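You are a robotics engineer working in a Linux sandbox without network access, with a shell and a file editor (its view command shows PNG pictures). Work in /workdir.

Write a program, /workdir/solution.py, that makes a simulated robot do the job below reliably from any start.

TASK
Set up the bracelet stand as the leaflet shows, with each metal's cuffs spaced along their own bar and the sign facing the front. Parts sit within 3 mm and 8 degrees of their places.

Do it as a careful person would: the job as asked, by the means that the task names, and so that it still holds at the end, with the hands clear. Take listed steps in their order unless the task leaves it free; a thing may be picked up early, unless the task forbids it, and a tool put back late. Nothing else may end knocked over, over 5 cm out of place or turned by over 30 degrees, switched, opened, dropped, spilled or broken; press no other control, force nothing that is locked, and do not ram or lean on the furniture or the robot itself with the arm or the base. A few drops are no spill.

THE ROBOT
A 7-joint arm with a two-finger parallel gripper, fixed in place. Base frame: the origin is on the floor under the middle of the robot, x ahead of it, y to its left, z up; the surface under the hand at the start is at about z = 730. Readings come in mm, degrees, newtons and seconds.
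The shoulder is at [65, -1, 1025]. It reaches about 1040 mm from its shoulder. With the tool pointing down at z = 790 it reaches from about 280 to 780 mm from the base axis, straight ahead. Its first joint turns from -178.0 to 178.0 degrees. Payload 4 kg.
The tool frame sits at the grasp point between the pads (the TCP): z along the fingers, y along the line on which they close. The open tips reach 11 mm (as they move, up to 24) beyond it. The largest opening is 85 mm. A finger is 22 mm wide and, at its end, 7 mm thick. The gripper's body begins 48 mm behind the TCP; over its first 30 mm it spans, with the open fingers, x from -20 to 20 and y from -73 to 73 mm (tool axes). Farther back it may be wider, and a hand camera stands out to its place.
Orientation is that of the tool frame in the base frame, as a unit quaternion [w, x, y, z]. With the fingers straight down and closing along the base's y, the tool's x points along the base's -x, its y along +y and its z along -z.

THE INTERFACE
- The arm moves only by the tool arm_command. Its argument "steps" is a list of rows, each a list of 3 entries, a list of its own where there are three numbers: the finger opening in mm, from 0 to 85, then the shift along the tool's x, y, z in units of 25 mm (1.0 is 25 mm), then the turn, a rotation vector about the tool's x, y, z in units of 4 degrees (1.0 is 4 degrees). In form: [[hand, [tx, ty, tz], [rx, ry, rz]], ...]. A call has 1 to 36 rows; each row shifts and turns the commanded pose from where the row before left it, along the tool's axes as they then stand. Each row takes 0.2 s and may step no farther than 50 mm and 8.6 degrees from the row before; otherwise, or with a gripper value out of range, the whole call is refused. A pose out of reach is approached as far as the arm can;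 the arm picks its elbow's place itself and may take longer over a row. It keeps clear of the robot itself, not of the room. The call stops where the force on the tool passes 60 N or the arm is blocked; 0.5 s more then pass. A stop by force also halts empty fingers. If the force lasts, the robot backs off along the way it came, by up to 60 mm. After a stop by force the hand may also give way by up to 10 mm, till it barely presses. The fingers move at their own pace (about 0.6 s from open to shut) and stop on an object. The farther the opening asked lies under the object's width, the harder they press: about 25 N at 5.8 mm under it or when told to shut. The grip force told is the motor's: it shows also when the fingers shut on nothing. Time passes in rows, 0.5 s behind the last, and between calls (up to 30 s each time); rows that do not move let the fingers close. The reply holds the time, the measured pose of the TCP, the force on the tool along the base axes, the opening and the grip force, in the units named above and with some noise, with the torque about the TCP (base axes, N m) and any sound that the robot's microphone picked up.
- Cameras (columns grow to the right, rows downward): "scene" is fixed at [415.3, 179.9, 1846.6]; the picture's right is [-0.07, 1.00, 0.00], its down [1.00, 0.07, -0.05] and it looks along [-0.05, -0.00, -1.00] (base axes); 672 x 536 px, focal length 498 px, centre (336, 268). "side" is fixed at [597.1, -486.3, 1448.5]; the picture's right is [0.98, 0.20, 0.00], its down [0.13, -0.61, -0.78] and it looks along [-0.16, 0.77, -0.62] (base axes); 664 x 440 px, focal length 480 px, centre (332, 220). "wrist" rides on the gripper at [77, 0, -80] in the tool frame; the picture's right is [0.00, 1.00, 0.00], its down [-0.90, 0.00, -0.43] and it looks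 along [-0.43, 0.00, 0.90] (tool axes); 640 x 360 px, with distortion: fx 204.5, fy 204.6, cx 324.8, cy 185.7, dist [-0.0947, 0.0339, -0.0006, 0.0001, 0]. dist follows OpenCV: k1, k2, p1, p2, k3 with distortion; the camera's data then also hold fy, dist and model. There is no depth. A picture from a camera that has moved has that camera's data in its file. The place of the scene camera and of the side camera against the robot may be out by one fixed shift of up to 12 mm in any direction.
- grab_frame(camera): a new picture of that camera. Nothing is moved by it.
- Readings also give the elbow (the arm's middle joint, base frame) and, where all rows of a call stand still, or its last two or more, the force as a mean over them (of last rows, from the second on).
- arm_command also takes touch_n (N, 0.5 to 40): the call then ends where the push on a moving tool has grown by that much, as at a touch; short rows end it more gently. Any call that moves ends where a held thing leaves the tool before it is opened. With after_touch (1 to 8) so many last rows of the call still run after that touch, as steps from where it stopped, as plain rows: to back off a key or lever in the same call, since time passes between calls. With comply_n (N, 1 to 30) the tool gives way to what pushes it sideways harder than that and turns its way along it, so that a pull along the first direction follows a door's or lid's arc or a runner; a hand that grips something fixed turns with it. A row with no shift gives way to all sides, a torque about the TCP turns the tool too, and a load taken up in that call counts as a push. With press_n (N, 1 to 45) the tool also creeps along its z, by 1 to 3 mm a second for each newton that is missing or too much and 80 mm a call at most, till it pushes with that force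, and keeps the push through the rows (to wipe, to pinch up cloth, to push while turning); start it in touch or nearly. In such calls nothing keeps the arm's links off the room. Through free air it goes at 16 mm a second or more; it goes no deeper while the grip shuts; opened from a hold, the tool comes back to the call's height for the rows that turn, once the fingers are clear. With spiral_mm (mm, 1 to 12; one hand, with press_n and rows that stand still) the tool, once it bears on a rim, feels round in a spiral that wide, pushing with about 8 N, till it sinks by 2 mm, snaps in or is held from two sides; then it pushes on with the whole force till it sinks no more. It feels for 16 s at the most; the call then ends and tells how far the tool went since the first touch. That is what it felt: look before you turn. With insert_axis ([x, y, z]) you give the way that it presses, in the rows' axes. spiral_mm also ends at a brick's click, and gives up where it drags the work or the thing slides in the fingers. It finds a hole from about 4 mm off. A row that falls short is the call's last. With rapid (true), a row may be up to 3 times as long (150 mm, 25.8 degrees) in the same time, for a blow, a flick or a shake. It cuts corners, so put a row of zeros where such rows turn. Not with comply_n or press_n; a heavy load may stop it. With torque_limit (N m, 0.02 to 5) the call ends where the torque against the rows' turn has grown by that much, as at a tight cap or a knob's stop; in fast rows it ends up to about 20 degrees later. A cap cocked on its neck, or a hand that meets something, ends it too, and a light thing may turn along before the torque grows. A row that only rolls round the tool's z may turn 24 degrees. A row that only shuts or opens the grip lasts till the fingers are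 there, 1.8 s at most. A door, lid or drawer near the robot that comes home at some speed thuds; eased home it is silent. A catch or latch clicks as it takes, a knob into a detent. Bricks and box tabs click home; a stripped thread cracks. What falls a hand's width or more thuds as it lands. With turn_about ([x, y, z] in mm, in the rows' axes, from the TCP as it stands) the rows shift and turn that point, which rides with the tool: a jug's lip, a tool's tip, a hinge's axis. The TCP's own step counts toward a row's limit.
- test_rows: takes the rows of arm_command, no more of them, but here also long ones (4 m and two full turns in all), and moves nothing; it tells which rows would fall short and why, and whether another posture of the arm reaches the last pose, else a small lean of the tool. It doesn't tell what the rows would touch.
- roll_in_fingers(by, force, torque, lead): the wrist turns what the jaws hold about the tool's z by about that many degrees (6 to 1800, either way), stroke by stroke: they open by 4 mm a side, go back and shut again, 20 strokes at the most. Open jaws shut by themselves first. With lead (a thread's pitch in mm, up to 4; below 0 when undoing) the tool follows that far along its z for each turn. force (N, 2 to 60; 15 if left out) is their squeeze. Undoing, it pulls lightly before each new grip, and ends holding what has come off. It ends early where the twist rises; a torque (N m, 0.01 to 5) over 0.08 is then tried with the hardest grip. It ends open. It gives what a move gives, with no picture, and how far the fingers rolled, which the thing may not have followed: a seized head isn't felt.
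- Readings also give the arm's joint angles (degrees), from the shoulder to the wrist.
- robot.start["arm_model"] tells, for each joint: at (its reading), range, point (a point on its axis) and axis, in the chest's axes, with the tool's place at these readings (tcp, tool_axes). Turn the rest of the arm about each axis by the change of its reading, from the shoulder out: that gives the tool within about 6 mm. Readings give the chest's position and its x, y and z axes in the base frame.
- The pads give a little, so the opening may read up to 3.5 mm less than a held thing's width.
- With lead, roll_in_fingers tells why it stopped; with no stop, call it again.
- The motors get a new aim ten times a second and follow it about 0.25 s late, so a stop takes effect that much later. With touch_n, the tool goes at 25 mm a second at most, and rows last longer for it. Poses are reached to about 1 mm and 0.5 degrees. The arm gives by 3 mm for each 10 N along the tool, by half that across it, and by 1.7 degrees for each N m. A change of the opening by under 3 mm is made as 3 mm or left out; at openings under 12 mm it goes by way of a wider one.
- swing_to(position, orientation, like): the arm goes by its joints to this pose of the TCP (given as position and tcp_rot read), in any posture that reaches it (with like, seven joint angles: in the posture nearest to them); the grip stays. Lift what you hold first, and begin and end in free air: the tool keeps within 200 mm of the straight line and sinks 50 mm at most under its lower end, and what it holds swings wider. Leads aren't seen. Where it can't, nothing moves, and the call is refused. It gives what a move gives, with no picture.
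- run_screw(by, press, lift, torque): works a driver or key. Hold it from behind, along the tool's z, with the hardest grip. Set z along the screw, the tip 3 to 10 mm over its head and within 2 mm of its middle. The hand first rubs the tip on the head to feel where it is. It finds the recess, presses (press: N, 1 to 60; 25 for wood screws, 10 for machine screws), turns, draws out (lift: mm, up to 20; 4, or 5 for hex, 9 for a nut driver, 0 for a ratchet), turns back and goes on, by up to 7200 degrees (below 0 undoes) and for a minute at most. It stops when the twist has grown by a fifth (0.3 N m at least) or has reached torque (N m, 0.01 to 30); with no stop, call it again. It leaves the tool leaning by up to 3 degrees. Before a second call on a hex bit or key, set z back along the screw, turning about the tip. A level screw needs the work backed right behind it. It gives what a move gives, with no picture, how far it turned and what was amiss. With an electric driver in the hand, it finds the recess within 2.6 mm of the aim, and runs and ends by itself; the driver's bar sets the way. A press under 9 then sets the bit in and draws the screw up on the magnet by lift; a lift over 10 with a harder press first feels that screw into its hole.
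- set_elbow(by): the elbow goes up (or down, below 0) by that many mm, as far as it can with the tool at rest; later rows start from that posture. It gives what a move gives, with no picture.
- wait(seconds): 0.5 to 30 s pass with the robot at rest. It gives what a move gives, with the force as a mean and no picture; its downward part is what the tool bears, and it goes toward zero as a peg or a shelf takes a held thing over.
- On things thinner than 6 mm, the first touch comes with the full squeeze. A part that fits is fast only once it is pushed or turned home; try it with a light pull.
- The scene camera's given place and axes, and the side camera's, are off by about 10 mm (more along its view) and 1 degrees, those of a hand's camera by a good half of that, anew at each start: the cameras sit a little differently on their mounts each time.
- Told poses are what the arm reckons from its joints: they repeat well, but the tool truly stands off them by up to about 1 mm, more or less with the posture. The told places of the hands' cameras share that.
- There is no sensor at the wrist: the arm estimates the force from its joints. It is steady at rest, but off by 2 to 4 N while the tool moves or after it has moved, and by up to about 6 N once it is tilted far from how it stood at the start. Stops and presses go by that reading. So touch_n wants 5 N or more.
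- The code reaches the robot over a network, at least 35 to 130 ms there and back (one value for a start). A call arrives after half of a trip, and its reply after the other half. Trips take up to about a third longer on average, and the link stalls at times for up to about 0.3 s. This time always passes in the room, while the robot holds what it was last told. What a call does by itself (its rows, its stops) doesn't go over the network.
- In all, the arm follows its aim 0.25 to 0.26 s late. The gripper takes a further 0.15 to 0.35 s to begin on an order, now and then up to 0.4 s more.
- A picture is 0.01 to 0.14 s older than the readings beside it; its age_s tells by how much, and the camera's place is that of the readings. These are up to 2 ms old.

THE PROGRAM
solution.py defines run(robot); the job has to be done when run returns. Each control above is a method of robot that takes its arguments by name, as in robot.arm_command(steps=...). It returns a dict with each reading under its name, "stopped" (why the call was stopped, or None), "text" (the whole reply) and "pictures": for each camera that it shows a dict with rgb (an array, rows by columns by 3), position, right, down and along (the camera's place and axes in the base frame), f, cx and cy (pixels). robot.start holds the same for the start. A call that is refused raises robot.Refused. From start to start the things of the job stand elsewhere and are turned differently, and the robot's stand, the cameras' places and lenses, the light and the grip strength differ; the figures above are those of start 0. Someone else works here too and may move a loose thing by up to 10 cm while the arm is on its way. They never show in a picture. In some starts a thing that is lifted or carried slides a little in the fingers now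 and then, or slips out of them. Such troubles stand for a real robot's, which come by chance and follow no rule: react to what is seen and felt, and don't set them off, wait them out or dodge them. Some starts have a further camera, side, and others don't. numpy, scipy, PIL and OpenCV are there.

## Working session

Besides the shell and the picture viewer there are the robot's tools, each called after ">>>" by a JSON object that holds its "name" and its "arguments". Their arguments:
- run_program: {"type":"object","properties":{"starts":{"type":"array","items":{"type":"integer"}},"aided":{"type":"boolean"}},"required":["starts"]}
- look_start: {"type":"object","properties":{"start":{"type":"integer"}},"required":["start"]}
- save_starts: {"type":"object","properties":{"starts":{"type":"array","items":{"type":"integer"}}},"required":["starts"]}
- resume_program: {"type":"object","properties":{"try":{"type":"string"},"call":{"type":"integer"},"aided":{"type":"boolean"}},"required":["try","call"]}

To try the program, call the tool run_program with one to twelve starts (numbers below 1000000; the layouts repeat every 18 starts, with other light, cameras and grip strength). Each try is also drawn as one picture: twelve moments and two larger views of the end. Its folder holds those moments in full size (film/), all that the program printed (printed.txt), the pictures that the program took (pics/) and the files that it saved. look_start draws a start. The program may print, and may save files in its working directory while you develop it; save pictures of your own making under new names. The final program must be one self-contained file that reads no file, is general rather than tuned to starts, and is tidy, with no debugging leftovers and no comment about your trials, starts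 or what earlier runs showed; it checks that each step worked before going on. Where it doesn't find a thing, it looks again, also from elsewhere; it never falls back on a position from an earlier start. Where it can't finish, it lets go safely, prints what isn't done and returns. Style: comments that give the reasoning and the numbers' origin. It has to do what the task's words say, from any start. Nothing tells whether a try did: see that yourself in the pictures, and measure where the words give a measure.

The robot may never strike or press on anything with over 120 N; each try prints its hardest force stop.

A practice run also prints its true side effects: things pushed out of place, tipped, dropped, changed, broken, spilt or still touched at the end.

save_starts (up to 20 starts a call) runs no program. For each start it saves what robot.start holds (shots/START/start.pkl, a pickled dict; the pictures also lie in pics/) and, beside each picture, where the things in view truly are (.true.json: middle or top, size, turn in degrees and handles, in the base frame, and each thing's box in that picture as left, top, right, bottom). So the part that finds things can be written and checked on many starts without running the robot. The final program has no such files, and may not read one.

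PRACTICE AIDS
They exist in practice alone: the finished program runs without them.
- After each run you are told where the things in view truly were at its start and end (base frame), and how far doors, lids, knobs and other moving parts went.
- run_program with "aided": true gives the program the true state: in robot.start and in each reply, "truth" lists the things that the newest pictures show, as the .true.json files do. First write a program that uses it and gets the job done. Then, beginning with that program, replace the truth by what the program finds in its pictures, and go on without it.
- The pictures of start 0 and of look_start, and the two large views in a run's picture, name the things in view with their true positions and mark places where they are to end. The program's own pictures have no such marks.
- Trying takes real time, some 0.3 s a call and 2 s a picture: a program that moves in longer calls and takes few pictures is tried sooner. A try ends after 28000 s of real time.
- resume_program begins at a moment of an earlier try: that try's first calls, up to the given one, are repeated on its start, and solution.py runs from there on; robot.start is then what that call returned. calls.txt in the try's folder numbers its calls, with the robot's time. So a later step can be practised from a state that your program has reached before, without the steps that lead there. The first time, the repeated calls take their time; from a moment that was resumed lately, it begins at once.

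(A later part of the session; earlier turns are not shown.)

```bash
cd /workdir && cat src/f_parts.py; cat src/e_bench.py
```

```text
# ---------------------------------------------------------------- the parts

# The tool's pose in the part's frame, the part's thickness there, and the opening around it.
Grip = collections.namedtuple("Grip", "T width opening")

TILTS = (0, 10, -10, 18, -18, 26, -26, 34, -34, 45, -45, 39, -39, 51, -51)
CORNERS = ((1, -1), (-1, 1), (-1, -1), (1, 1))
ASIDE = (0, 1, -1, 0, 2, -2, 3, -3)                  # by how many steps each attempt is varied


def pinch(frame, tips, tilt, width, spare=12):
    """Closes along the frame's y, coming down its z, with the middle of the tips at that point."""
    return Grip(frame @ pose(tips) @ hand_down(0, tilt) @ up(-tip_reach(width)), width, width + spare)


def flat_pinches(frames, width, height, asides=(0,)):
    """Grips on something so high that lies flat about the frames' origins.

    The 22 mm wide tips stay 1.5 mm over what it lies on; if they lean, their lowest corner, which
    then does all the holding, goes nearer. Taken with the hand leaning by 45 degrees one way, the
    thing stands upright when the hand leans the other way.
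    """
    return [pinch(frame, (0.2 * tilt + aside, 0, 10 * np.sin(np.radians(abs(tilt))) + 1.5 - height / 2),
                  tilt, width) for aside in asides for tilt in TILTS for frame in frames]


def lying(axis):
    """The two turns that lay a flat part, with its faces across this axis (x or y), on either face."""
    return [turn(np.cross(axis, Z), angle) for angle in (90, -90)]


def corner_first(place, corner, leans, spread=1):
    """The way of a tenon into a slot that has only half a mm to spare on each side.

    The part leans, so that one corner of the tenon is lowest. That corner dips in 2 mm short of
    the slot's corner and slides there, a little too far: the arm gives, and the slot's walls set
    the place. Then the part comes upright about that corner. spread widens these allowances along v.
    """
    tip = apply(place, corner)
    sx, sy = np.sign(tip[:2] - place[:2, 3])
    mouth = 0 if over(BOARD, *tip[:2]) else HOLDER_TOP

    def at(share, aside, depth):
        lean = turn(Y, sx * leans[0] * share) @ turn(X, -sy * leans[1] * share)
        spot = tip[:2] + aside * np.array([sx, sy * spread])
        return shift(*spot, mouth - depth) @ lean @ pose(-tip) @ place

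    return [at(1, -2, -28), at(1, -2, -5), at(1, -2, 2), at(1, 1.2, 2.5), at(0, 0.8, 3.5), at(0, 0, 4.5)]


def straight_down(place, heights=(40, 10, 0.8)):
    return [up(height) @ place for height in heights]


class Thing:
    """Something loose on the table. T is its pose or, while it is lost, where it was last."""

    def __init__(self, name, shape, T=None):
        self.name, self.shape, self.T, self.lost = name, shape, T, T is None
        self.cached = (None, [])

    def solids(self):
        if not self.lost and self.cached[0] is not self.T:
            self.cached = (self.T, [s.moved(self.T) for s in self.shape.solids])
        return [] if self.lost else self.cached[1]


class Part(Thing):
    """A part of the stand. Each kind tells, besides its shape:

    twins: the turns that it may as well have in its place;
    play, seated_play: how far it may be off along and about its own axes, when it stands as in
        the kit and when it is in its place;
    axis, leans: its axis (a plate's normal), and how that may lean, the likely leans first;
    spins, fine_spins: its turns about the axis that change its outline much, or only in detail;
    stances: the spins that set one of its edges on the ground;
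    racks, lies: its places in the kit, and its turns when laid on the table, for changing grips;
    grips(T): the ways to hold it when it is at T, the best first;
    ways_out(T): paths that may lift it clear;
    way_in(place, attempt): as way_to, with the board where it lies in the kit.
    """
    twins, spins, stances, fine_spins, racks = HALF_TURN, (0,), (0,), (0,), ()
    seated_play = (0.5, 0.5, 2, 1, 1, 1)
    good_fit = 0.62                                  # share of edge points on edges; 0.8 to 1 is usual
    unmistaken = 1.15                                # share plus likeness; racks can fake 1.05 of a sign
    wall = None                                      # points that show its metal, if that matters
    push = 8                                         # N, at which its way in is given up
    caught = 6                                       # mm short of its place, it can only drop home
    snug = 0                                         # mm of room that its place lacks for any grip
    has_tenon = False                                # if so, way_in serves for slots alone
    sticks = True                                    # whether it can stay up on its place's rim
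    leeway = (3, 6)                                  # mm, degrees; a slot holds it home, or 6 mm off or more
    least_slide = 2                                  # mm; less of a change in the hand may be the fit's error
    overlook = 55                                    # mm over the grip, the part shows past the tips

    def __init__(self, name, T=None):
        super().__init__(name, self.shape, T)
        self.metal = self.colour = None              # its tint as first seen, and as last seen
        self.stood_at = T                            # its last pose out of the hand
        self.aims = []                               # the places that it has been taken up for
        self.failed = []                             # poses of the tool that did not get hold of it
        self.hemmed = False                          # whether others have been moved to get at it

    def slack(self):
        """Once it is out of the kit's order, one picture adds little to those that found it."""
        return self.play if lean_of(self.T[:3, 2]) < 3 else (0.7, 0.7, 0.7, 1, 1, 1)

    def ways_out(self, T):
        return [[up(self.overlook) @ T]]

    def way_to(self, place, ground, attempt=0):
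        """Its poses from over a place to where it is let go."""
        if self.has_tenon and clearance(apply(place, self.shape.skin), ground.solids, 0) > -3:
            return straight_down(place)
        support = ground.board if ground.on_board(*place[:2, 3]) else np.eye(4)
        return [support @ T for T in self.way_in(inverse(support) @ place, attempt)]

    def off(self, place):
        """By how many mm and degrees it misses that place."""
        middle = pose(self.shape.middle)
        return min((apart(self.T @ twin @ middle, place @ middle) for twin in self.shape.twins),
                   key=lambda miss: miss[1])

    def is_at(self, place):
        return not self.lost and np.all(np.less(self.off(place), self.leeway))


class Side(Part):
    shape, twins, play, overlook, push = SIDE, (np.eye(4),), (1.5, 1.5, 1, 1, 1, 1), 72, 22
    axis, spins, lies, has_tenon = X, range(0, 360, 6), lying(X), True
    stances = (0, 28, -28, 90, -90, 154, -154, 180)
    leeway = (2.5, 6)                                # it can lean in its slot
    leans = ((90, 83, 97, 76, 104), (0, 180, 9, 171), (17, 163), (*range(25, 70, 7), *range(113, 158, 7)))

    def grips(self, T):
        # On the middle step, near over the centre of mass; the high step passes under the palm.
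        grips = [pinch(shift(0, 12, 76) @ turn(Z, yaw), (0, 0, 0), tilt, 9, 13)
                 for tilt in TILTS for yaw in (90, -90)]
        # Lying, it fits between the fingers only across its high step and across its low end.
        for site, width in ((shift(0, 58, 112), 54), (shift(0, -76, 35) @ turn(X, 90), 70)):
            grips += flat_pinches([site @ face @ half for face in self.lies for half in HALF_TURN], width, 9)
        return grips

    def way_in(self, place, attempt):
        # Seen edge-on, a swing between the pads hardly shows, though each degree shifts the tab by
        # 2 mm. So the allowances are doubled, and later attempts reckon with larger swings.
        sx, sy = CORNERS[attempt % 4]
        swung = place @ up(90) @ turn(X, 2 * ASIDE[attempt]) @ up(-90)
        return corner_first(swung, (4.5 * sx, 60 * sy, -TAB_DEPTH), (6, 3), spread=2) + [swung]


class Bar(Part):
    shape, twins, play, seated_play = BAR, BAR.twins, (3, 3, 0.5, 6, 0.3, 2), (2, 0.5, 2, 1, 1, 0.3)
    axis, fine_spins, lies = X, range(0, 90, 15), (np.eye(4),)
    leans = ((90, 84), (78, 71, 64), (56, 48, 40, 30, 20))

    def grips(self, T):
        # Off the middle towards the camera, which then has the near end in view. If it has
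        # rolled, the hand leans in the end so that the square ends meet their notches.
        frames = [roll @ half for roll in levelled(T, X) for half in HALF_TURN]
        return [pinch(frame, (along, 0, -6), tilt, 2 * BAR_RADIUS, 14) for tilt in TILTS[:7]
                for along in (25, 50, 0, -50, 80, -80) for frame in frames]

    def way_in(self, place, attempt):
        # The notches' chamfers lead it in across; lengthwise the velvet has 1.5 mm to spare. Its
        # ends may be rolled by 5 degrees at most, and it rolls a little as the fingers close on it.
        # Other rolls are tried last: an end that wedges in its notch can lift the side out with it.
        along, roll = (0, 0, 2, -2, 0, 0, 0, 0)[attempt], (0, 0, 0, 0, 6, -6, 14, -14)[attempt]
        return straight_down(shift(along, 0, 0) @ place @ turn(X, roll), (45, 20, 0.3))


class Cuff(Part):
    shape, twins, snug, overlook, sticks = CUFF, HALF_TURN, 2, 62, False
    leeway = (2.3, 4.8)                              # unguided: the task's limits, less a fit's error
    gauged = None                                    # its pose when its roll on the bar was last measured
    good_fit, unmistaken = 0.5, 0.8                  # its edges fade where it mirrors the ground
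    play, seated_play = (3, 0.3, 0.3, 0.5, 2, 4), (2, 2, 0.5, 0.01, 2, 3)
    axis, fine_spins, lies = X, range(0, 360, 20), [np.eye(4)] + lying(X)
    leans = ((0, 90, 76), (15, 30, 45, 60))
    racks = [shift(u, v, RAIL_TOP + CUFF_WALL - CUFF_RADIUS) for v in RACK_V for u in RACK_PLACES]
    wall = CUFF_RADIUS * np.array([heading(90, angle) for angle in range(-30, 211, 6)])

    def is_on_bar(self, ground):
        u, v, z = apply(inverse(ground.board), self.T[:3, 3]) + (CUFF_DROP - BAR_END / 2) * Z
        return abs(u) < SLOT_U and np.linalg.norm(np.subtract(NOTCHES, (v, z)), axis=1).min() < 9

    def grips(self, T):
        # Edge to edge on the front of the arc: over the top the fingers would meet the bar.
        grips = [pinch(turn(Z, yaw), (-26 + 0.45 * min(tilt, 0), 0, -8 - 0.25 * abs(tilt)), tilt, CUFF_WIDTH)
                 for yaw in (90, -90) for tilt in (0, 5, -5, 10, -10, 15, 20, 25, 30)]
        # Rolled, it is taken edge to edge wherever the hand gets at its wall.
        for tilt, at, yaw in itertools.product((0, 20, -20, 40, -40, 60, -60, 80, -80),
                                               (0, 25, -25, 50, -50, 75, -75, 100, -100), (90, -90)):
            grips.append(pinch(turn(X, at) @ up(CUFF_RADIUS - 1) @ turn(X, tilt) @ turn(Z, yaw),
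                               (0, 0, -7), 0, CUFF_WIDTH))
        # Flat or on its back, it is taken across a diameter that keeps clear of its gap.
        spins = [turn(X, angle) for angle in (0, 20, -20, 40, -40)]
        spins += [spin for spin in levelled(T, X) if spin[1, 1] > 0.7]
        for spin in spins:
            grips += flat_pinches([spin @ face @ half for face in lying(X) for half in HALF_TURN],
                                  2 * CUFF_RADIUS, CUFF_WIDTH)
        # Hemmed in, by its wall, which bends by 2.3 mm over the width of a pad.
        frames = [turn(X, at) @ shift(0, CUFF_RADIUS - 2, 0) @ face @ half
                  for at in range(-30, 211, 20) for face in lying(X) for half in HALF_TURN]
        return grips + flat_pinches(frames, CUFF_WALL + 2.3, CUFF_WIDTH)

    def ways_out(self, T):
        # Rolled on a rail or bar, it is first lifted till that is at its centre, then drawn off.
        return super().ways_out(T) + [[up(lift) @ T, up(lift) @ T @ up(38), up(self.overlook) @ T @ up(38)]
                                      for lift in (23, 15)]

    def way_in(self, place, attempt):
        # The gap passes the bar with 3 mm to spare on either side. It is set down, as a fall would roll it.
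        aside = shift(0, 2.5 * ASIDE[attempt], 0)
        return straight_down(aside @ place, (74, 57, 22)) + straight_down(place, (12, -0.7))


class Post(Part):
    shape, twins, play, overlook, push = POST, POST.twins, (1, 1, 0.5, 0.5, 0.5, 0.01), 66, 22
    axis, fine_spins, lies, good_fit, unmistaken = Z, range(0, 90, 15), (np.eye(4),), 0.5, 0.8
    leans, has_tenon = ((0,), (68, 80, 92, 104), (14, 28, 42, 56, 116, 130)), True

    def grips(self, T):
        # By its shaft, just over the flange.
        level = levelled(T, Z)
        spins = level + [turn(Z, yaw) for yaw in range(0, 360, 15) if lean_of(T[:3, 2]) < 15]
        grips = [pinch(spin, (0, 0, 14 + 0.2 * abs(tilt)), tilt, 16.6, 20)
                 for tilt in TILTS for spin in spins]
        # Lying, also across its shaft or flange, and from aside: both are round.
        sites = ((24, 16.6), (5, 29.2))              # height and diameter
        for aside, (z, width), tilt in itertools.product((0, 12, -12, 24, -24), sites, TILTS[::2]):
            grips += [pinch(spin @ turn(Z, aside), (3 * s, 0, z), s * (90 + way * tilt), width, 9)
                      for spin in level for s in (1, -1) for way in (1, -1)]
        return grips

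    def way_in(self, place, attempt):
        # The peg may be turned by 4 degrees at most; later attempts try to either side.
        sx, sy = CORNERS[attempt % 4]
        turned = place @ turn(Z, 4 * ASIDE[attempt])
        return corner_first(turned, (6.9 * sx, 6.9 * sy, -PEG_DEPTH), (6, 6)) + [turned]


class Ring(Part):
    shape, play, seated_play = RING, (0.8, 0.8, 0.3, 0.3, 0.3, 0.01), (0.3, 0.3, 1, 1, 1, 0.01)
    twins = [turn(Z, angle) @ flip for angle in range(0, 360, 15) for flip in RING.twins]
    axis, leans, lies, caught, sticks = Z, ((0,), (35, 60, 90)), (np.eye(4),), 30, False
    good_fit, unmistaken = 0.38, 0.8                 # its edges lie too close together to be told apart
    wall = 11 * np.array([heading(angle) for angle in range(0, 360, 10)])

    def off(self, place):
        return apart(self.T, place)[0], 90 - abs(90 - lean_of(self.T[:3, 2]))

    def grips(self, T):
        # A leaning ring is taken across its level diameter.
        frames = self.twins if abs(T[2, 2]) > 0.97 else [
            spin @ flip for spin in levelled(T, Z) for flip in RING.twins]
        return flat_pinches(frames, 22, RING_HEIGHT, (0, -5, 5))

    def way_in(self, place, attempt):
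        return straight_down(place, (85 - place[2, 3], 68 - place[2, 3], 0.5))


class Sign(Part):
    shape, twins, play, push, caught = SIGN, (np.eye(4),), (1.5, 1, 1, 1.5, 0.5, 1), 22, 2.5
    axis, spins, lies, has_tenon = Y, range(0, 180, 8), [np.eye(4)] + lying(Y), True
    leans, stances = ((0, 90, 80, 10), (19, 30, 40, 50, 60, 70)), (0, 90)
    least_slide = 8                                  # the camera has the held sign edge-on
    # A lying sign cannot be taken by its faces: it is first stood on end in its holder.
    racks = [shift(*SIGN_HOLDER, MAT_Z) @ half @ stance for half in HALF_TURN for stance in (
        np.eye(4), shift(-21, 0, 70) @ turn(Y, 90), shift(21, 0, 70) @ turn(Y, -90))]

    def grips(self, T):
        # By its top edge, between two cuffs: the copper cuffs hang only 10 mm behind it.
        grips = [pinch(half, (along + 0.5 * tilt, 0, 42 - 7 + 0.1 * abs(tilt)), tilt, 6, 7)
                 for tilt in (0, 4, -4, 8, -8, 12, -12, 16, -16)
                 for along in (27.5, -27.5) for half in HALF_TURN]
        grips += [pinch(half, (-np.sign(tilt) * 52, 0, 26), tilt, 6)
                  for tilt in TILTS[9:] for half in HALF_TURN]
        # Lying, across its width; less deep if it slopes, for the sake of the lower finger.
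        frames = [shift(along, 0, 21) @ face @ half
                  for along in (0, 30, -30, 55, -55) for face in lying(Y) for half in HALF_TURN]
        return grips + flat_pinches(frames, 42, 6) + flat_pinches(frames, 42, 3)

    def way_in(self, place, attempt):
        # In the stand the knuckles would meet the front bar any deeper, so it drops the rest.
        corners = [(x, y, z) for x in (70, -70) for y in (-3, 3) for z in (0, 42)]
        lowest = sorted(corners, key=lambda corner: np.round(apply(place, corner)[[2, 1]]).tolist())
        return corner_first(place, lowest[attempt % 2], (2, 3))
# ---------------------------------------------------------------- the bench

class Bench:
    """What is known of the table, and looks and moves in the stand's frame."""

    def __init__(self, robot):
        self.robot, self.arm = robot, Arm(robot)
        self.told_mount = inverse(self.arm.tool) @ told_pose(robot.start["pictures"]["wrist"])
        self.mount_error = np.eye(4)
        self.frame = self.surveyed_frame = None      # the stand's frame in the robot's
        self.things, self.ground = [], Ground()
        self.held = self.grip = None                 # the part in the fingers, and how it was taken
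        self.in_hand = self.as_seen = None           # its pose in the tool, and as the camera has it
        self.load = self.way_out = None              # points that it takes up; the tool's first path

    @property
    def tool(self):
        return inverse(self.frame) @ self.arm.tool

    @property
    def mount(self):
        return self.told_mount @ self.mount_error

    def parts(self, kind=None):
        return [thing for thing in self.things if isinstance(thing, kind or Part)]

    def solids(self, but=()):
        """The solids of all loose things whose places are known."""
        if self.held:
            self.held.T = self.tool @ self.in_hand
        return [s for thing in self.things if thing not in but for s in thing.solids()]

    def obstacles(self, but=()):
        return self.solids(but) + self.ground.solids + SURROUNDINGS

    def hazards(self):
        """What the travelling hand keeps clear of: a lost part may stand anywhere on the table."""
        heights = [min(2 * thing.shape.radius, 150) for thing in self.things if thing.lost]
        layer = [box((0, 0, MAT_Z), (3000, 3000, 2 * max(heights)))] if heights else []
        return self.obstacles([self.held]) + layer

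    # ------------------------------------------------------------ looking

    def picture(self, camera="wrist"):
        picture = self.robot.grab_frame(camera=camera)["pictures"][camera]
        if camera == "wrist":                        # fresher than the reading after the last move
            self.arm.tool = told_pose(picture) @ inverse(self.told_mount)
        return picture

    def view(self, picture, tool=None):
        """The hand camera's picture in the stand's frame; with tool, the view it would have there."""
        if tool is None:
            tool = inverse(self.frame) @ told_pose(picture) @ inverse(self.told_mount)
        fingers = [s.moved(tool) for s in hand_solids(round(self.arm.width))]
        return View(picture, tool @ self.mount, fingers)

    def look(self):
        """Takes a picture, and sets the frame right for this spot by the mat and board in it.

        The tool truly stands up to 1 mm off its told pose, and differently in each posture.
        """
        picture = self.picture()
        self.frame = self.surveyed_frame
        T = fit(self.ground, np.eye(4), [self.view(picture)], self.solids(),
                (0.7, 0.7, 0.7, 0.1, 0.1, 0.1), self.tool, (3, 2, 1.5))[0]
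        self.frame = self.surveyed_frame @ T
        return self.view(picture)

    def viewpoint(self, target, distance, yaw, tilt=0):
        """The tool's pose that has the target a little over the picture's middle, off the fingers."""
        T = hand_down(yaw, tilt)
        return pose(target - apply(T @ self.mount, distance * unit(np.array([0, -0.15, 1])))) @ T

    def calibrate(self, pictures, shape, mount_too=False):
        """Finds the frame and the camera's error on its mount together, from a shape at its origin.

        Each picture may also be off by a shift of its own, the arm's error in that posture.
        Returns the share of the edge points that ended on edges.
        """
        count = len(pictures)
        mount = np.repeat((8, 1) if mount_too else (0.01, 0.01), 3)
        sigma = np.r_[20, 20, 3, 0.1, 0.1, 3, mount, np.full(3 * count, 0.4)]
        unknown, start, mount_start = np.zeros(len(sigma)), self.surveyed_frame, self.mount_error
        self.frame = start
        for reach in (12, 9, 6, 4, 2.5, 1.5, 1.5):
            gains, offsets, seen = [], [], 0
            for k, picture in enumerate(pictures):
                view = self.view(picture)
                view.camera = shift(*-unknown[12 + 3 * k:15 + 3 * k]) @ view.camera
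                rows = view.outline(shape, np.eye(4))
                rows = rows[view.unhidden(rows[:, :3], self.solids() + self.ground.solids)]
                found, offset, gain = view.match(rows, reach)
                points, gain = rows[found, :3], gain[found]
                gains.append(np.hstack([twist_gain(points, gain, np.eye(4)),
                                        -twist_gain(points, gain, view.camera),
                                        np.kron(np.eye(count)[k], gain)]))
                offsets.append(offset[found])
                seen += len(rows)
            offsets = np.concatenate(offsets)
            unknown += robust_step(np.vstack(gains), offsets, sigma, unknown, reach)
            self.frame = self.surveyed_frame = start @ from_twist(unknown[:6])
            self.mount_error = mount_start @ from_twist(unknown[6:12])
        return np.sum(np.abs(offsets) < 1) / max(seen, 1)

    # ------------------------------------------------------------ moving

    def posture(self, T, spare=1):
        return self.arm.posture(self.frame @ T, spare)

    def room(self, poses, opening, obstacles, load=(), spacing=8, enough=20):
        """The least clearance of the hand, and of the points that it carries, at these poses."""
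        points = np.vstack([hand_skin(round(opening), spacing), *load])
        for T in poses:
            enough = clearance(apply(T, points), obstacles, enough)
        return enough

    def fingers_hold(self, grip):
        """The pads give, so that the opening reads up to 3.5 mm less than what they hold."""
        gone = "left the tool" in (self.arm.reading["stopped"] or "")
        return not gone and max(grip.width - 4.5, 1) < self.arm.width < grip.width + 2

    def move(self, path, step, touch=None):
        """Goes through the poses of path; with touch (N), returns whether it met something.

        The force is only an estimate, and a part that has wedged often comes free as the hand
        gives way. So a touch counts only if it comes again.
        """
        options = {"touch_n": touch} if touch else {}
        path = [self.arm.tool] + [self.frame @ T for T in path]
        stopped = self.arm.follow(path[1:], step, **options)
        if stopped and touch and (not self.held or self.fingers_hold(self.grip)):
            log('  touch', self.tool[:3, 3], self.arm.reading['ft_force'])  # DBG
            stopped = self.arm.follow(rest_of(path, self.arm.tool), min(step, 3), **options)
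        if self.held and not self.fingers_hold(self.grip):
            part, self.held = self.held, None
            part.T, part.lost = self.tool @ self.in_hand, True
            raise Trouble(f"the {part.name} slipped out of the fingers")
        if stopped and not touch:
            raise Trouble(f"the arm stopped on its way: {stopped}")
        return bool(stopped)

    def raised(self, T, height):
        """T lifted to that height, or as near it as the arm reaches, and the joint angles there.

        Far out, the arm gets higher with the fingers pointing outwards.
        """
        lift, origin = max(height - T[2, 3], 0), pose(T[:3, 3])
        outwards = unit(np.cross(T[:3, 3] - inverse(self.frame)[:3, 3], Z))
        for less, tilt in itertools.product(np.arange(0, lift, 15), (0, 8, 16, 24)):
            if tilt < (lift - less) / 2:
                lifted = up(lift - less) @ origin @ turn(outwards, tilt) @ inverse(origin) @ T
                joints = self.posture(lifted, spare=0.3)
                if joints is not None:
                    return lifted, joints
        return T, self.arm.solve(self.frame @ T)

    def route(self, goal, opening):
        """Up, across and down to goal: the lowest such way that is clear, or None.

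        The way across is even in the joint angles, so the wrist never turns the wrong way round.
        Empty fingers change to the opening on it, so they need room both before and after that.
        """
        obstacles = self.hazards()
        openings, load = ([self.arm.width], [self.load]) if self.held else ([self.arm.width, opening], [])

        def room_at(poses):
            return min(self.room(poses, width, obstacles, load) for width in openings)

        best = (5, None)                             # less room than 5 mm is no way at all
        for height in range(int(min(self.tool[2, 3], goal[2, 3])), 420, 15):
            (a, joints_a), (b, joints_b) = self.raised(self.tool, height), self.raised(goal, height)
            if joints_a is None or joints_b is None:
                break
            count = 2 + int(np.dot(apart(a, b), (1, 3)) / 20)
            across = [inverse(self.frame) @ self.arm.forward(joints)[0]
                      for joints in np.linspace(joints_a, joints_b, count)[1:-1]]
            room = room_at([a, b])
            if room > best[0]:
                room = min(room, room_at([a, *across]))
            if room > best[0]:
                best = (room, [a, *across, b, goal])
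            if room >= 15:                           # covers the corners that the arm cuts
                break
        return best[1]

    def straighten(self):
        """Rows leave the posture to the arm. If it has left the plain one, it takes that up again."""
        if not self.arm.is_plain():
            log('  straighten', self.arm.reading['joint angles'])  # DBG
            self.move([up(max(320 - self.tool[2, 3], 0)) @ self.tool], 30)
            self.arm.face(self.arm.azimuth())

    def travel(self, goal, opening=0):
        """Takes the hand to goal, with a halt over the start and over the goal."""
        for _ in range(2):
            self.straighten()
            route = self.route(goal, opening)
            if route is None:
                raise Trouble("there is no clear way for the hand")
            lifted, *across, _ = route
            step = 30 if self.held else 45
            if apart(lifted, self.tool)[0] > 3:
                self.move([lifted], step)
            self.arm.opening = float(opening)
            self.move(across, step)
            if apart(goal, self.tool)[0] > 3 and self.arm.is_plain():
                self.move([goal], step)
            self.arm.raise_elbow()
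            if self.arm.is_plain() and apart(goal, self.tool)[0] < 8:
                return
        raise Trouble("the arm does not get to where it is needed")

    def visit(self, viewpoints):
        """Travels to the first of the viewpoints that it can get to; tells if there was one."""
        obstacles = self.hazards()
        clear = (T for T in viewpoints if self.posture(T, spare=1.5) is not None
                 and self.room([up(height) @ T for height in (0, 40, 80)], 85, obstacles) > 15)
        for T in itertools.islice(clear, 6):
            try:
                self.travel(T, 85)
                return True
            except Trouble:
                log('  visit fails', T[:3, 3], self.arm.reading['stopped'])  # DBG
                if self.arm.reading["stopped"]:      # it met something that is not known: keep away
                    self.arm.follow([up(40) @ self.arm.tool], 12)
                    break
        return False
```

```bash
cd /workdir && cat src/g_survey.py
```

```text
# ---------------------------------------------------------------- finding things

WORK_AREA = np.array([(-530, -180), (595, 405)])     # the table, as far back as the arm reaches
LETTERS = 0.015      # the brightness varies by about 0.05 over lettering, by under 0.01 on a blank face


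def near_views(bench, target, distance, yaw, tilt=0):
    """Viewpoints onto target, those most like the one asked for first."""
    choices = itertools.product(range(-180, 180, 15), range(-40, 50, 10), (0, 30, 60, 120, 180))
    for by, new_tilt, farther in sorted(choices, key=lambda c: abs(c[0]) / 2 + abs(c[1] - tilt) + c[2] / 2):
        yield bench.viewpoint(target, distance + farther, yaw + by, new_tilt)


def look_around(bench, target, distance, yaws, tilt=-15):
    """Views of target from these sides, or from as near them as the arm gets."""
    views = []
    for yaw in yaws:
        if bench.visit(T for T in near_views(bench, target, distance, yaw, tilt) if all(
                apart(T @ bench.mount, view.camera)[0] > distance / 4 for view in views)):
            views.append(bench.look())
    return views


def close_views(bench, part, T):
    return look_around(bench, apply(T, part.shape.middle), 125 + 0.7 * part.shape.radius, (90, 210, -30))


def find_stand(bench):
    """Sets the frame to some mm. Returns a picture from high over the base board."""
    arm, pictures = bench.arm, bench.robot.start["pictures"]
    frame = find_mat(pictures.values())
    if not any(arm.face(share * arm.azimuth()) for share in (1, 0.7, 0.3)):
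        raise Stuck("the arm does not get into its working posture")
    for azimuth in (0, 45, 0, -45):
        if frame is None and arm.face(azimuth):      # the arm may have hidden the mat: look past it
            frame = find_mat([bench.picture(camera) for camera in pictures])
    if frame is None:
        raise Stuck("the mat with the kit is not to be seen")
    bench.frame = bench.surveyed_frame = frame
    bench.visit(near_views(bench, BOARD[0], 430, 90))
    picture = bench.picture()
    closer = find_mat([picture])
    if closer is not None and apart(closer, frame)[0] < 60:
        bench.frame = bench.surveyed_frame = closer
    return picture


def tour(bench, aside=0):
    """Pictures of the whole work area. They differ widely in direction, which is what tells the
    camera's error on its mount from an error in the stand's place."""
    pictures = []
    for u, v, yaw, tilt in ((-240, 30, 90, 0), (-90, 150, 170, -10), (-20, -60, 180, -20),
                            (110, 170, 90, 30), (340, 170, 45, 20), (440, 20, 45, 25),
                            (250, -70, 0, -10)):
        if bench.visit(near_views(bench, (u + aside, v, MAT_Z), 270, yaw + aside, tilt)):
            pictures.append(bench.picture())
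    return pictures


def find_leaflet(bench, leaflet, views):
    """It stands behind the board, and the hand has to keep clear of it."""
    for view in views:
        view.explain(bench.ground, bench.solids([leaflet]))
    turns = [turn(Z, yaw) for yaw in range(-20, 21, 2)]
    fits = [fit(LEAFLET, T, views, [], (20, 20, 0.3, 1, 0.2, 4), reaches=(9, 6, 4, 2.5))
            for T in scan(LEAFLET, turns, views, [], (-90, 270, 100), (135, 455, 115), 5, 4)]
    leaflet.T = max(fits, key=lambda result: result[1])[0]


def refit(bench, part, views, T, sigma, **options):
    """Fits the part from T. Returns the pose, the share of its edge points that fit, their number."""
    T, share, seen = fit(part.shape, T, views, bench.solids([part]) + bench.ground.solids, sigma, **options)
    # The wall of a cuff that lies flat mirrors the ground, so that its lower rim need not show.
    return T, share + 0.15 * lies_flat(part, T), seen


def lies_flat(part, T):
    return isinstance(part, Cuff) and abs(T[2, 0]) > np.cos(np.radians(25))


def laid_flat(bench, cuff, T, views, solids):
    """The cuff flat on the ground under T, unless T is clearly more like the views: with only one rim
    to go by, a fit is free to tilt it."""
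    axis, floor = T[:3, 0] * np.sign(T[2, 0]), bench.ground.height(*apply(T, CUFF.skin)[:, :2].T, -2).max()
    flat = turn(unit(np.cross(axis, Z)), lean_of(axis)) @ T
    flat[:3, 3] = *T[:2, 3], floor + CUFF_WIDTH / 2
    flat = refit(bench, cuff, views, flat, (0.1, 3, 3, 5, 0.1, 0.1))[0]
    return T if likeness(CUFF, T, views, solids) > likeness(CUFF, flat, views, solids) + 0.06 else flat


def settled(bench, part, T):
    """T set exactly upright or flat on the ground, if it is that to within the error of a fit;
    else only lifted out of the ground, which shadows make a fit sink into."""
    def gap_under(T):
        points = apply(T, part.shape.skin)
        return np.min(points[:, 2] - bench.ground.height(points[:, 0], points[:, 1], -2))

    axis, middle = T[:3, :3] @ part.axis, apply(T, part.shape.middle)
    off = (lean_of(axis) + 45) % 90 - 45
    level = pose(middle) @ turn(unit(np.cross(axis, Z)), off) @ pose(-middle) @ T
    if -5 < gap_under(level) < 2.5 and abs(off) < 200 / part.shape.radius:
        return up(-gap_under(level)) @ level
    return up(-gap_under(T)) @ T if -5 < gap_under(T) < 0 else T


def candidates(bench, part, views, low, high, leans, count, guesses=()):
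    """Poses with the part's middle between low and high, and their likeness, the best first."""
    shape, others = part.shape, bench.solids([part]) + HOLDERS
    plain = [thing for thing in bench.things
             if thing.shape in (SIDE, BAR) and thing.shape is not shape and not thing.lost]
    for view in views:
        view.explain(bench.ground, bench.solids([part, *plain]) + HOLDERS, plain)
    spacing = np.clip(shape.radius / 13, 2.5, 5)
    fineness = 2 if guesses and shape.radius < 50 else 1     # a small part in a small space: that is cheap
    step = np.degrees(3 * spacing / shape.radius) / fineness
    turns = orientations(part.axis, leans, step, part.spins, part.stances)
    found, obstacles = [], bench.obstacles([part])
    thick = [solid for solid in obstacles if solid.half.min() > 4.5]
    for T in [*guesses, *scan(shape, turns, views, thick, low, high, spacing, count * fineness, fineness)]:
        close, tried = nearest(views, apply(T, shape.middle), 5), [T]
        for reaches in ((1.6 * spacing, spacing, 2, 1.5), (2.5, 1.5))[:1 + (len(part.fine_spins) > 1)]:
            tried[-1] = max((tried[-1] @ turn(part.axis, spin) for spin in part.fine_spins),
                            key=lambda spun: likeness(shape, spun, close, []))
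            tried.append(refit(bench, part, close, tried[-1], (4, 4, 4, 10, 10, 10), axes=pose(shape.middle),
                               reaches=reaches)[0])
        # It should touch something and reach into nothing; in a slot it is up to 9 mm inside the board.
        for T in tried:
            gap = abs(clearance(apply(T, shape.edges[:, :3]), obstacles))
            if gap < 9.5:
                found.append((T, likeness(shape, T, close, others) - 0.015 * max(gap - 2, 0)))
    found.sort(key=lambda result: -result[1])
    middles = [apply(T, shape.middle) for T, _ in found]
    return [result for k, result in enumerate(found)
            if all(np.linalg.norm(middles[k] - better) > 20 for better in middles[:k])]


def confirm(bench, part, T):
    """Looks closely from three sides. If the part is about at T, notes its pose and returns True."""
    shape, middle, views = part.shape, apply(T, part.shape.middle), close_views(bench, part, T)
    seeming = lean_of(T[:3, :3] @ part.axis)
    groups = [[lean for lean in leans if abs(lean - seeming) < 65] for leans in part.leans]
    found = [result for leans in groups if leans
             for result in candidates(bench, part, views, middle - 12, middle + 12, leans, 4, [T])]
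    for T, _ in sorted(found, key=lambda result: -result[1])[:1]:
        others = bench.solids() + HOLDERS
        fits = [refit(bench, part, views, T @ turn(part.axis, spin), (1, 1, 1, 8, 8, 8),
                      axes=pose(shape.middle), reaches=(3, 2, 1.5))[0] for spin in part.fine_spins]
        T = settled(bench, part, max(fits, key=lambda spun: likeness(shape, spun, views, others)))
        if lies_flat(part, T):
            T = laid_flat(bench, part, T, views, others)
        share, alike = refit(bench, part, views, T, None, reaches=())[1], likeness(shape, T, views, others)
        log('  confirm', part.name, to_twist(T), round(share, 2), round(alike, 2), len(views), round(clearance(apply(T, shape.edges[:, :3]), bench.obstacles([part])), 1))  # DBG
        if share > part.good_fit and alike > max(0.2, part.unmistaken - share):
            if part.T is not None:
                T = min((T @ twin for twin in shape.twins), key=lambda twin: apart(twin, part.T)[1])
            part.T, part.lost = T, False
            part.colour = tint(bench, part, T, views)
    return not part.lost


def search(bench, part, views, area, top=140):
    """Seeks the part in the views, first as it likely lies. Tells whether it was found."""
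    doubtful = []
    for leans in part.leans:
        found = candidates(bench, part, views, (*area[0], TABLE_Z + 3), (*area[1], top), leans,
                           int(20 + part.shape.radius / 2))
        log('  search', part.name, leans, [(*apply(T, part.shape.middle).round().tolist(), round(float(a), 2)) for T, a in found[:4]])  # DBG
        likely = [T for T, alike in found[:2] if alike > 0.26]
        if any(confirm(bench, part, T) for T in likely):
            return True
        doubtful += [result for result in found[len(likely):] if result[1] > 0.1]
    doubtful.sort(key=lambda result: -result[1])
    return any(confirm(bench, part, T) for T, _ in doubtful[:3])


def follow_mat(bench, pictures):
    """Sets the frame anew by the mat alone."""
    before = bench.surveyed_frame
    if bench.calibrate(pictures, KIT_MAT) < 0.65:    # over 0.8 is usual
        bench.surveyed_frame = find_mat(pictures)
        if bench.surveyed_frame is None or bench.calibrate(pictures, KIT_MAT) < 0.5:
            bench.frame = bench.surveyed_frame = before
            raise Stuck("the mat is not where it was")


def find_board(bench, pictures):
    """The board's pose on the mat, as the pictures show it."""
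    follow_mat(bench, pictures)
    views, before = [bench.view(picture) for picture in pictures], bench.ground.board
    load = [part for part in bench.parts() if not part.lost and bench.ground.on_board(*part.T[:2, 3])]
    others, middle = bench.solids(load) + HOLDERS, apply(before, BASE_BOARD.middle)
    stand = Shape([BASE_BOARD.edges],
                  BASE_BOARD.solids + [s.moved(inverse(before)) for part in load for s in part.solids()])
    for view in views:
        view.explain(KIT_MAT, others)
    turns = [pose(rotation=before[:3, :3]) @ turn(Z, yaw) for yaw in range(-40, 41, 2)]
    starts = scan(BASE_BOARD, turns, views, [], middle - (150, 150, 0), middle + (150, 150, 0), 4.5, 4)
    stayed, *moved = (fit(stand, T, views, others, (9, 9, 1e-4, 1e-5, 1e-5, 3)) for T in [before, *starts])
    log('  board', [(*to_twist(f[0])[[0, 1, 5]].round(1).tolist(), round(float(f[1]), 2)) for f in (stayed, *moved)], stayed[2])  # DBG
    return max([stayed] + [result for result in moved if result[1] > stayed[1] + 0.1],
               key=lambda result: result[1])[0]


def move_board(bench, T):
    """Notes that the board lies at T, with all that stood on it."""
    def carried(old):
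        on_board = old is not None and bench.ground.on_board(*old[:2, 3])
        return T @ inverse(bench.ground.board) @ old if on_board else old

    for part in bench.parts():
        part.T, part.stood_at, *part.aims = map(carried, (part.T, part.stood_at, *part.aims))
    bench.ground = Ground(T)


def take_stock(bench, spot):
    """Looks around a spot after a trouble, and returns the views. Mat and board are found anew: both
    lie loose, and a part that slides out of the fingers on its way can drag them along."""
    def pictures_of(target, yaws, tilt):
        return [view.picture for view in look_around(bench, (*target[:2], 0), 300, yaws, tilt)]

    before = bench.surveyed_frame
    pictures = pictures_of(spot, (0, 90, 180, 270), -15)
    pictures += pictures_of(apply(bench.ground.board, BOARD[0]), (90,), 20)          # from straight above
    board = find_board(bench, pictures)
    if np.any(np.greater(apart(board, bench.ground.board), (1.5, 0.6))):             # twice a fit's error
        move_board(bench, board)
        move_board(bench, find_board(bench, pictures_of(apply(board, BOARD[0]), (0, 60, 120, 180), 10)))
    share = bench.calibrate(pictures, bench.ground)
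    log('  stock', round(share, 2), to_twist(inverse(before) @ bench.frame), to_twist(bench.ground.board))  # DBG
    if share < 0.55:
        raise Stuck("the base board is not where it was")
    for thing in bench.things:
        if thing.T is not None and bench.ground.height(*thing.T[:2, 3]) == TABLE_Z:
            thing.T = inverse(bench.frame) @ before @ thing.T
    return [bench.view(picture) for picture in pictures]


def recheck(bench, views):
    """Notes the parts that the views, and then closer ones, show to have left their places. Two fits
    of a part that has stayed put differ by up to 1.7 mm."""
    def is_gone(part, shown_in):
        T, share, seen = refit(bench, part, shown_in, part.T, (0.7, 0.7, 0.7, 1, 1, 1))
        if seen > 60 and (share < 0.8 * part.good_fit or part.off(T)[0] > 2.2): log('  recheck', part.name, part.T[:3, 3], round(share, 2), seen, part.off(T))  # DBG
        return seen > 60 and (share < 0.8 * part.good_fit or part.off(T)[0] > 2.2)

    for part in bench.parts():
        if not part.lost:
            part.lost = (is_gone(part, nearest(views, apply(part.T, part.shape.middle), 3))
                         and is_gone(part, close_views(bench, part, part.T) or views))


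def still_at(bench, part, T, views):
    """Whether the lost part is about at T after all, perhaps askew; notes its pose if so."""
    middle = apply(T, part.shape.middle)
    leans = lean_of(T[:3, :3] @ part.axis) + np.array([0, 7, -7, 14, -14])
    found = candidates(bench, part, views, middle - 25, middle + 25, leans, 12, [T])
    log('  still at', part.name, [(*apply(T, part.shape.middle).round().tolist(), round(float(a), 2)) for T, a in found[:2]])  # DBG
    return any(alike > 0.24 and confirm(bench, part, T) for T, alike in found[:1])


def find(bench, part):
    """Finds a lost part: where it last stood or was to go, around where it was lost, then anywhere."""
    if part.T is not None:
        spot, reach = apply(part.T, part.shape.middle), 150 + part.shape.radius / 2
        below = [T for T in part.aims[-1:] if np.linalg.norm((T - part.T)[:2, 3]) < 60]
        views = take_stock(bench, spot)
        found = (any(still_at(bench, part, T, views) for T in [part.stood_at, *below] if T is not None)
                 or search(bench, part, views, np.clip([spot[:2] - reach, spot[:2] + reach], *WORK_AREA))
                 or any(is_on_post(bench, part, T) for T in below))
        recheck(bench, views)
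        for cuff in bench.parts(Cuff):               # a knock may have rolled them, which hardly shows
            if np.linalg.norm(cuff.T[:2, 3] - spot[:2]) < reach:
                cuff.gauged = None
        if found:
            return
    for aside in (40, -40):
        if search(bench, part, [bench.view(picture) for picture in tour(bench, aside)], WORK_AREA, 80):
            return
    raise Stuck(f"the {part.name} is nowhere to be seen")


def find_all(bench):
    """Finds all lost parts, the large ones first, as the hand has to stay over their height.

    Where they have the same shape, their metals tell which is which.
    """
    found = []
    for _ in range(12):
        lost = sorted((part for part in bench.things if part.lost), key=lambda part: -part.shape.radius)
        if not lost:
            break
        find(bench, lost[0])
        found.append(lost[0])
    else:
        raise Stuck("the parts do not stay where they are seen")
    for a, b in itertools.permutations(found, 2):
        if a.shape is b.shape and not any(tints is None for tints in (a.metal, b.metal, a.colour, b.colour)):
            if (a.metal - b.metal) @ (a.colour - b.colour) < 0:
                a.T, a.colour, b.T, b.colour = b.T, b.colour, a.T, a.colour


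def tint(bench, part, T, views):
    """Logs of red over green and of green over blue where the part's outer wall is, if it is at T."""
    if part.wall is None:
        return None
    points, colours = apply(T, part.wall), [np.zeros((0, 3))]
    outwards = unit(points - T[:3, 3])
    for view in nearest(views, T[:3, 3], 4):
        facing = (unit(view.eye - points) * outwards).sum(axis=1) > 0.3
        shown = points[facing & view.unhidden(points, bench.solids())]
        colours.append(sample(view.image, view.project(shown)[0]) + 4)
    colours = np.vstack(colours)
    colours = colours[colours.max(axis=1) < 250]     # highlights have no colour
    return np.median(np.log(colours[:, :2] / colours[:, 1:]), axis=0) if len(colours) > 4 else None


def low_look(bench, part, target, others, spread=32):
    """A list of the view onto target from 25 degrees over the table, and at least spread degrees
    from the other views; empty if the hand gets to no such place."""
    solids = [s for s in bench.solids([part]) + HOLDERS if s.distance(target[None])[0] > 18]
    yaws = [yaw for yaw in range(0, 360, 15) if all(
        heading(yaw, 25) @ unit(view.eye - target) <= np.cos(np.radians(spread)) for view in others)]

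    def viewpoints():
        for distance, tilt, yaw in itertools.product((130, 160, 200, 250), (-35, -25, -15), yaws):
            eye, T = target + distance * heading(yaw, 25), hand_down(yaw, tilt)
            if not any(solid.hides(target[None], eye, 10)[0] for solid in solids):
                yield pose(eye - (T @ bench.mount)[:3, 3]) @ T

    return [bench.look()] if bench.visit(viewpoints()) else []


def is_on_post(bench, part, place):
    """Whether the part is a ring that has dropped onto the post; notes that place if so.

    From above, its edges lie too near the post's to tell. From low down they have a likeness of
    about 0.12, the bare post of under 0.03, and its colour tells too: the bare shaft is yellower by
    0.1 at its foot than higher up, a brass ring by 0.5, a silver one by -0.1.
    """
    if isinstance(part, Ring) and bench.ground.on_board(*place[:2, 3]):
        views = low_look(bench, part, place[:3, 3], [])
        views += low_look(bench, part, place[:3, 3], views)
        for view in views:
            view.explain(bench.ground, [])
        metal, wood = (tint(bench, part, T, views) for T in (place, shift(*place[:2, 3], 34)))
        unlike_wood = 0 if metal is None or wood is None else abs(metal[1] - wood[1] - 0.1)
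        log('  on post', metal, wood, len(views), round(likeness(RING, place, views, bench.solids()), 2))  # DBG
        if likeness(RING, place, views, bench.solids()) + unlike_wood > 0.15:
            part.T, part.lost = place, False
    return not part.lost


def roll_of(bench, cuff, T, views):
    """By how many degrees the cuff is rolled against T, and by how much that beats all other rolls.

    A fit slides along the rims without noticing. Only the gap tells: it lacks the rims, and on each
    side of it an end's edge runs across the band.
    """
    outwards = np.array([heading(90, angle) for angle in range(360)])
    solids = bench.solids([cuff]) + HOLDERS + [s.moved(T) for s in CUFF.solids[1:-1]]

    def shown(view, points, directions, by_chance):
        rows = np.c_[apply(T, points), np.broadcast_to(directions, points.shape) @ T[:3, :3].T]
        return view.agreement(rows) @ (1, -by_chance) * view.unhidden(rows[:, :3], solids)

    rims = ends = 0
    for view in views:
        view.explain(bench.ground, [], [thing for thing in bench.things if thing.shape in (SIDE, BAR)])
        inside = ((apply(inverse(T), view.eye) - CUFF_RADIUS * outwards) * outwards).sum(axis=1) < 0
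        arc = (CUFF_RADIUS - CUFF_WALL * inside[:, None]) * outwards
        rims += sum(shown(view, arc + side * CUFF_WIDTH * X, np.cross(X, outwards), 0.25)
                    for side in (-0.5, 0.5))
        ends += sum(shown(view, arc + along * X, X, 0.1) for along in range(-5, 6, 2))
    rolls = np.arange(-145, 146)                     # any farther, and it would fall off
    gaps = (270 + rolls[:, None] + np.arange(-CUFF_GAP // 2, CUFF_GAP // 2 + 1)) % 360
    scores = 2 * ends[gaps[:, [0, -1]]].sum(axis=1) - rims[gaps[:, 2:-2]].sum(axis=1) / 2
    roll = rolls[scores.argmax()]
    return roll, scores.max() - scores[abs(rolls - roll) > 8].max()


def gauge(bench, cuff):
    """Measures a hanging cuff, which friction may hold rolled. Its ends show between the bars
    and past its neighbours from four sides, 30 degrees off the line of the bar."""
    views, level = [], max((cuff.T @ spin for spin in levelled(cuff.T, X)), key=lambda T: T[2, 2])
    for yaws, tilt in (((30, 150, 210, 330), -5), ((45, 135, 225, 315), -20)):
        views += look_around(bench, level[:3, 3] - 20 * Z, 150, to_twist(bench.ground.board)[5] + yaws, tilt)
        T, share, _ = refit(bench, cuff, views, level, cuff.seated_play)
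        roll, lead = roll_of(bench, cuff, T, views)
        log('  gauge', cuff.name, to_twist(T)[:3], to_twist(inverse(level) @ T)[3:], round(share, 2), len(views), 'roll', roll, 'lead', round(lead))  # DBG
        if share > cuff.good_fit and lead > 10:      # a lead of about 20 is usual
            break
    just_found = cuff.T is not cuff.stood_at
    if share < 0.8 * cuff.good_fit and not just_found:
        cuff.lost = True
        raise Trouble(f"the {cuff.name} does not hang where it did")
    cuff.T = cuff.stood_at = cuff.gauged = T @ turn(X, roll)


def turn_of_peg(bench, post):
    """Fits the square peg of the standing post, which shows under the flange only from low down.

    Tells whether its turn is beyond doubt. From one side alone, or from sides 45 degrees apart, a
    square turned to the left looks much like one turned to the right.
    """
    views = []
    for _ in range(3):
        views += low_look(bench, post, post.T[:3, 3] - 7 * Z, views, spread=46)
    T, share, _ = refit(bench, post, views, post.T, post.play)
    if views and share < post.good_fit:
        post.lost = True
        raise Trouble("the post is not where it was")
    others = bench.solids([post]) + bench.ground.solids + [s.moved(T) for s in POST.solids[1:]]
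    fits = [fit(PEG, T @ turn(Z, yaw), views, others, (0.2, 0.2, 0.2, 0.1, 0.1, 6), reaches=(2.5, 1.5, 1.5))
            for yaw in range(0, 90, 10)]
    log('  peg', len(views), round(share, 2), [(round(float(to_twist(f[0])[5] % 90)), round(f[1] * f[2])) for f in fits])  # DBG
    best, share, seen = max(fits, key=lambda result: result[1] * result[2])
    post.T = pose(T[:3, 3], best[:3, :3])
    rivals = [result for result in fits if post.off(result[0])[1] > 20]
    return len(views) > 1 and all(rival[1] * rival[2] < 0.85 * share * seen for rival in rivals)


def lettering(bench, sign, T, views):
    """How much the brightness varies from letter to letter, on the two halves of the front that the
    sign would have at T; None if no view shows that face."""
    x, z = np.meshgrid(np.arange(-50, 50.0), np.r_[10:18, 25:33])
    points = apply(T, np.dstack([x, np.full_like(x, -3), z]))
    best, variation = 0.25, None
    for view in views:
        shown = view.unhidden(points.reshape(-1, 3), bench.solids([sign]) + bench.ground.solids)
        facing = shown.mean() * unit(view.eye - points[8, 50]) @ -T[:3, 1]
        if facing > best:
            patch = np.log(sample(view.image, view.project(points)[0]).sum(axis=2) + 10)
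            detail = np.abs(cv2.blur(patch, (3, 3)) - cv2.blur(patch, (15, 3))) * shown.reshape(x.shape)
            best, variation = facing, [np.median(half) for half in np.split(detail, 2)]
    log('  lettering', round(best, 2), variation and np.round(variation, 4).tolist())  # DBG
    return variation


def read_sign(bench, sign):
    """Turns the sign's pose so that its lettering is at the front and in the upper half."""
    middle, back = pose(SIGN.middle), np.degrees(np.arctan2(sign.T[1, 1], sign.T[0, 1]))
    views = look_around(bench, apply(sign.T, SIGN.middle), 150, (back, back + 180))
    T, share, _ = refit(bench, sign, views, sign.T, sign.slack())
    if views and share < sign.good_fit:
        sign.lost = True
        raise Trouble("the sign is not where it was")
    flipped = T @ turn(Z, 180)
    front, rear = (lettering(bench, sign, side, views) for side in (T, flipped))
    if (rear and max(rear) > LETTERS) or (front and max(front) < LETTERS and not rear):
        T, front = flipped, rear
    if front and front[0] > max(LETTERS, front[1]):
        T = T @ middle @ turn(Y, 180) @ inverse(middle)
    sign.T = T
```

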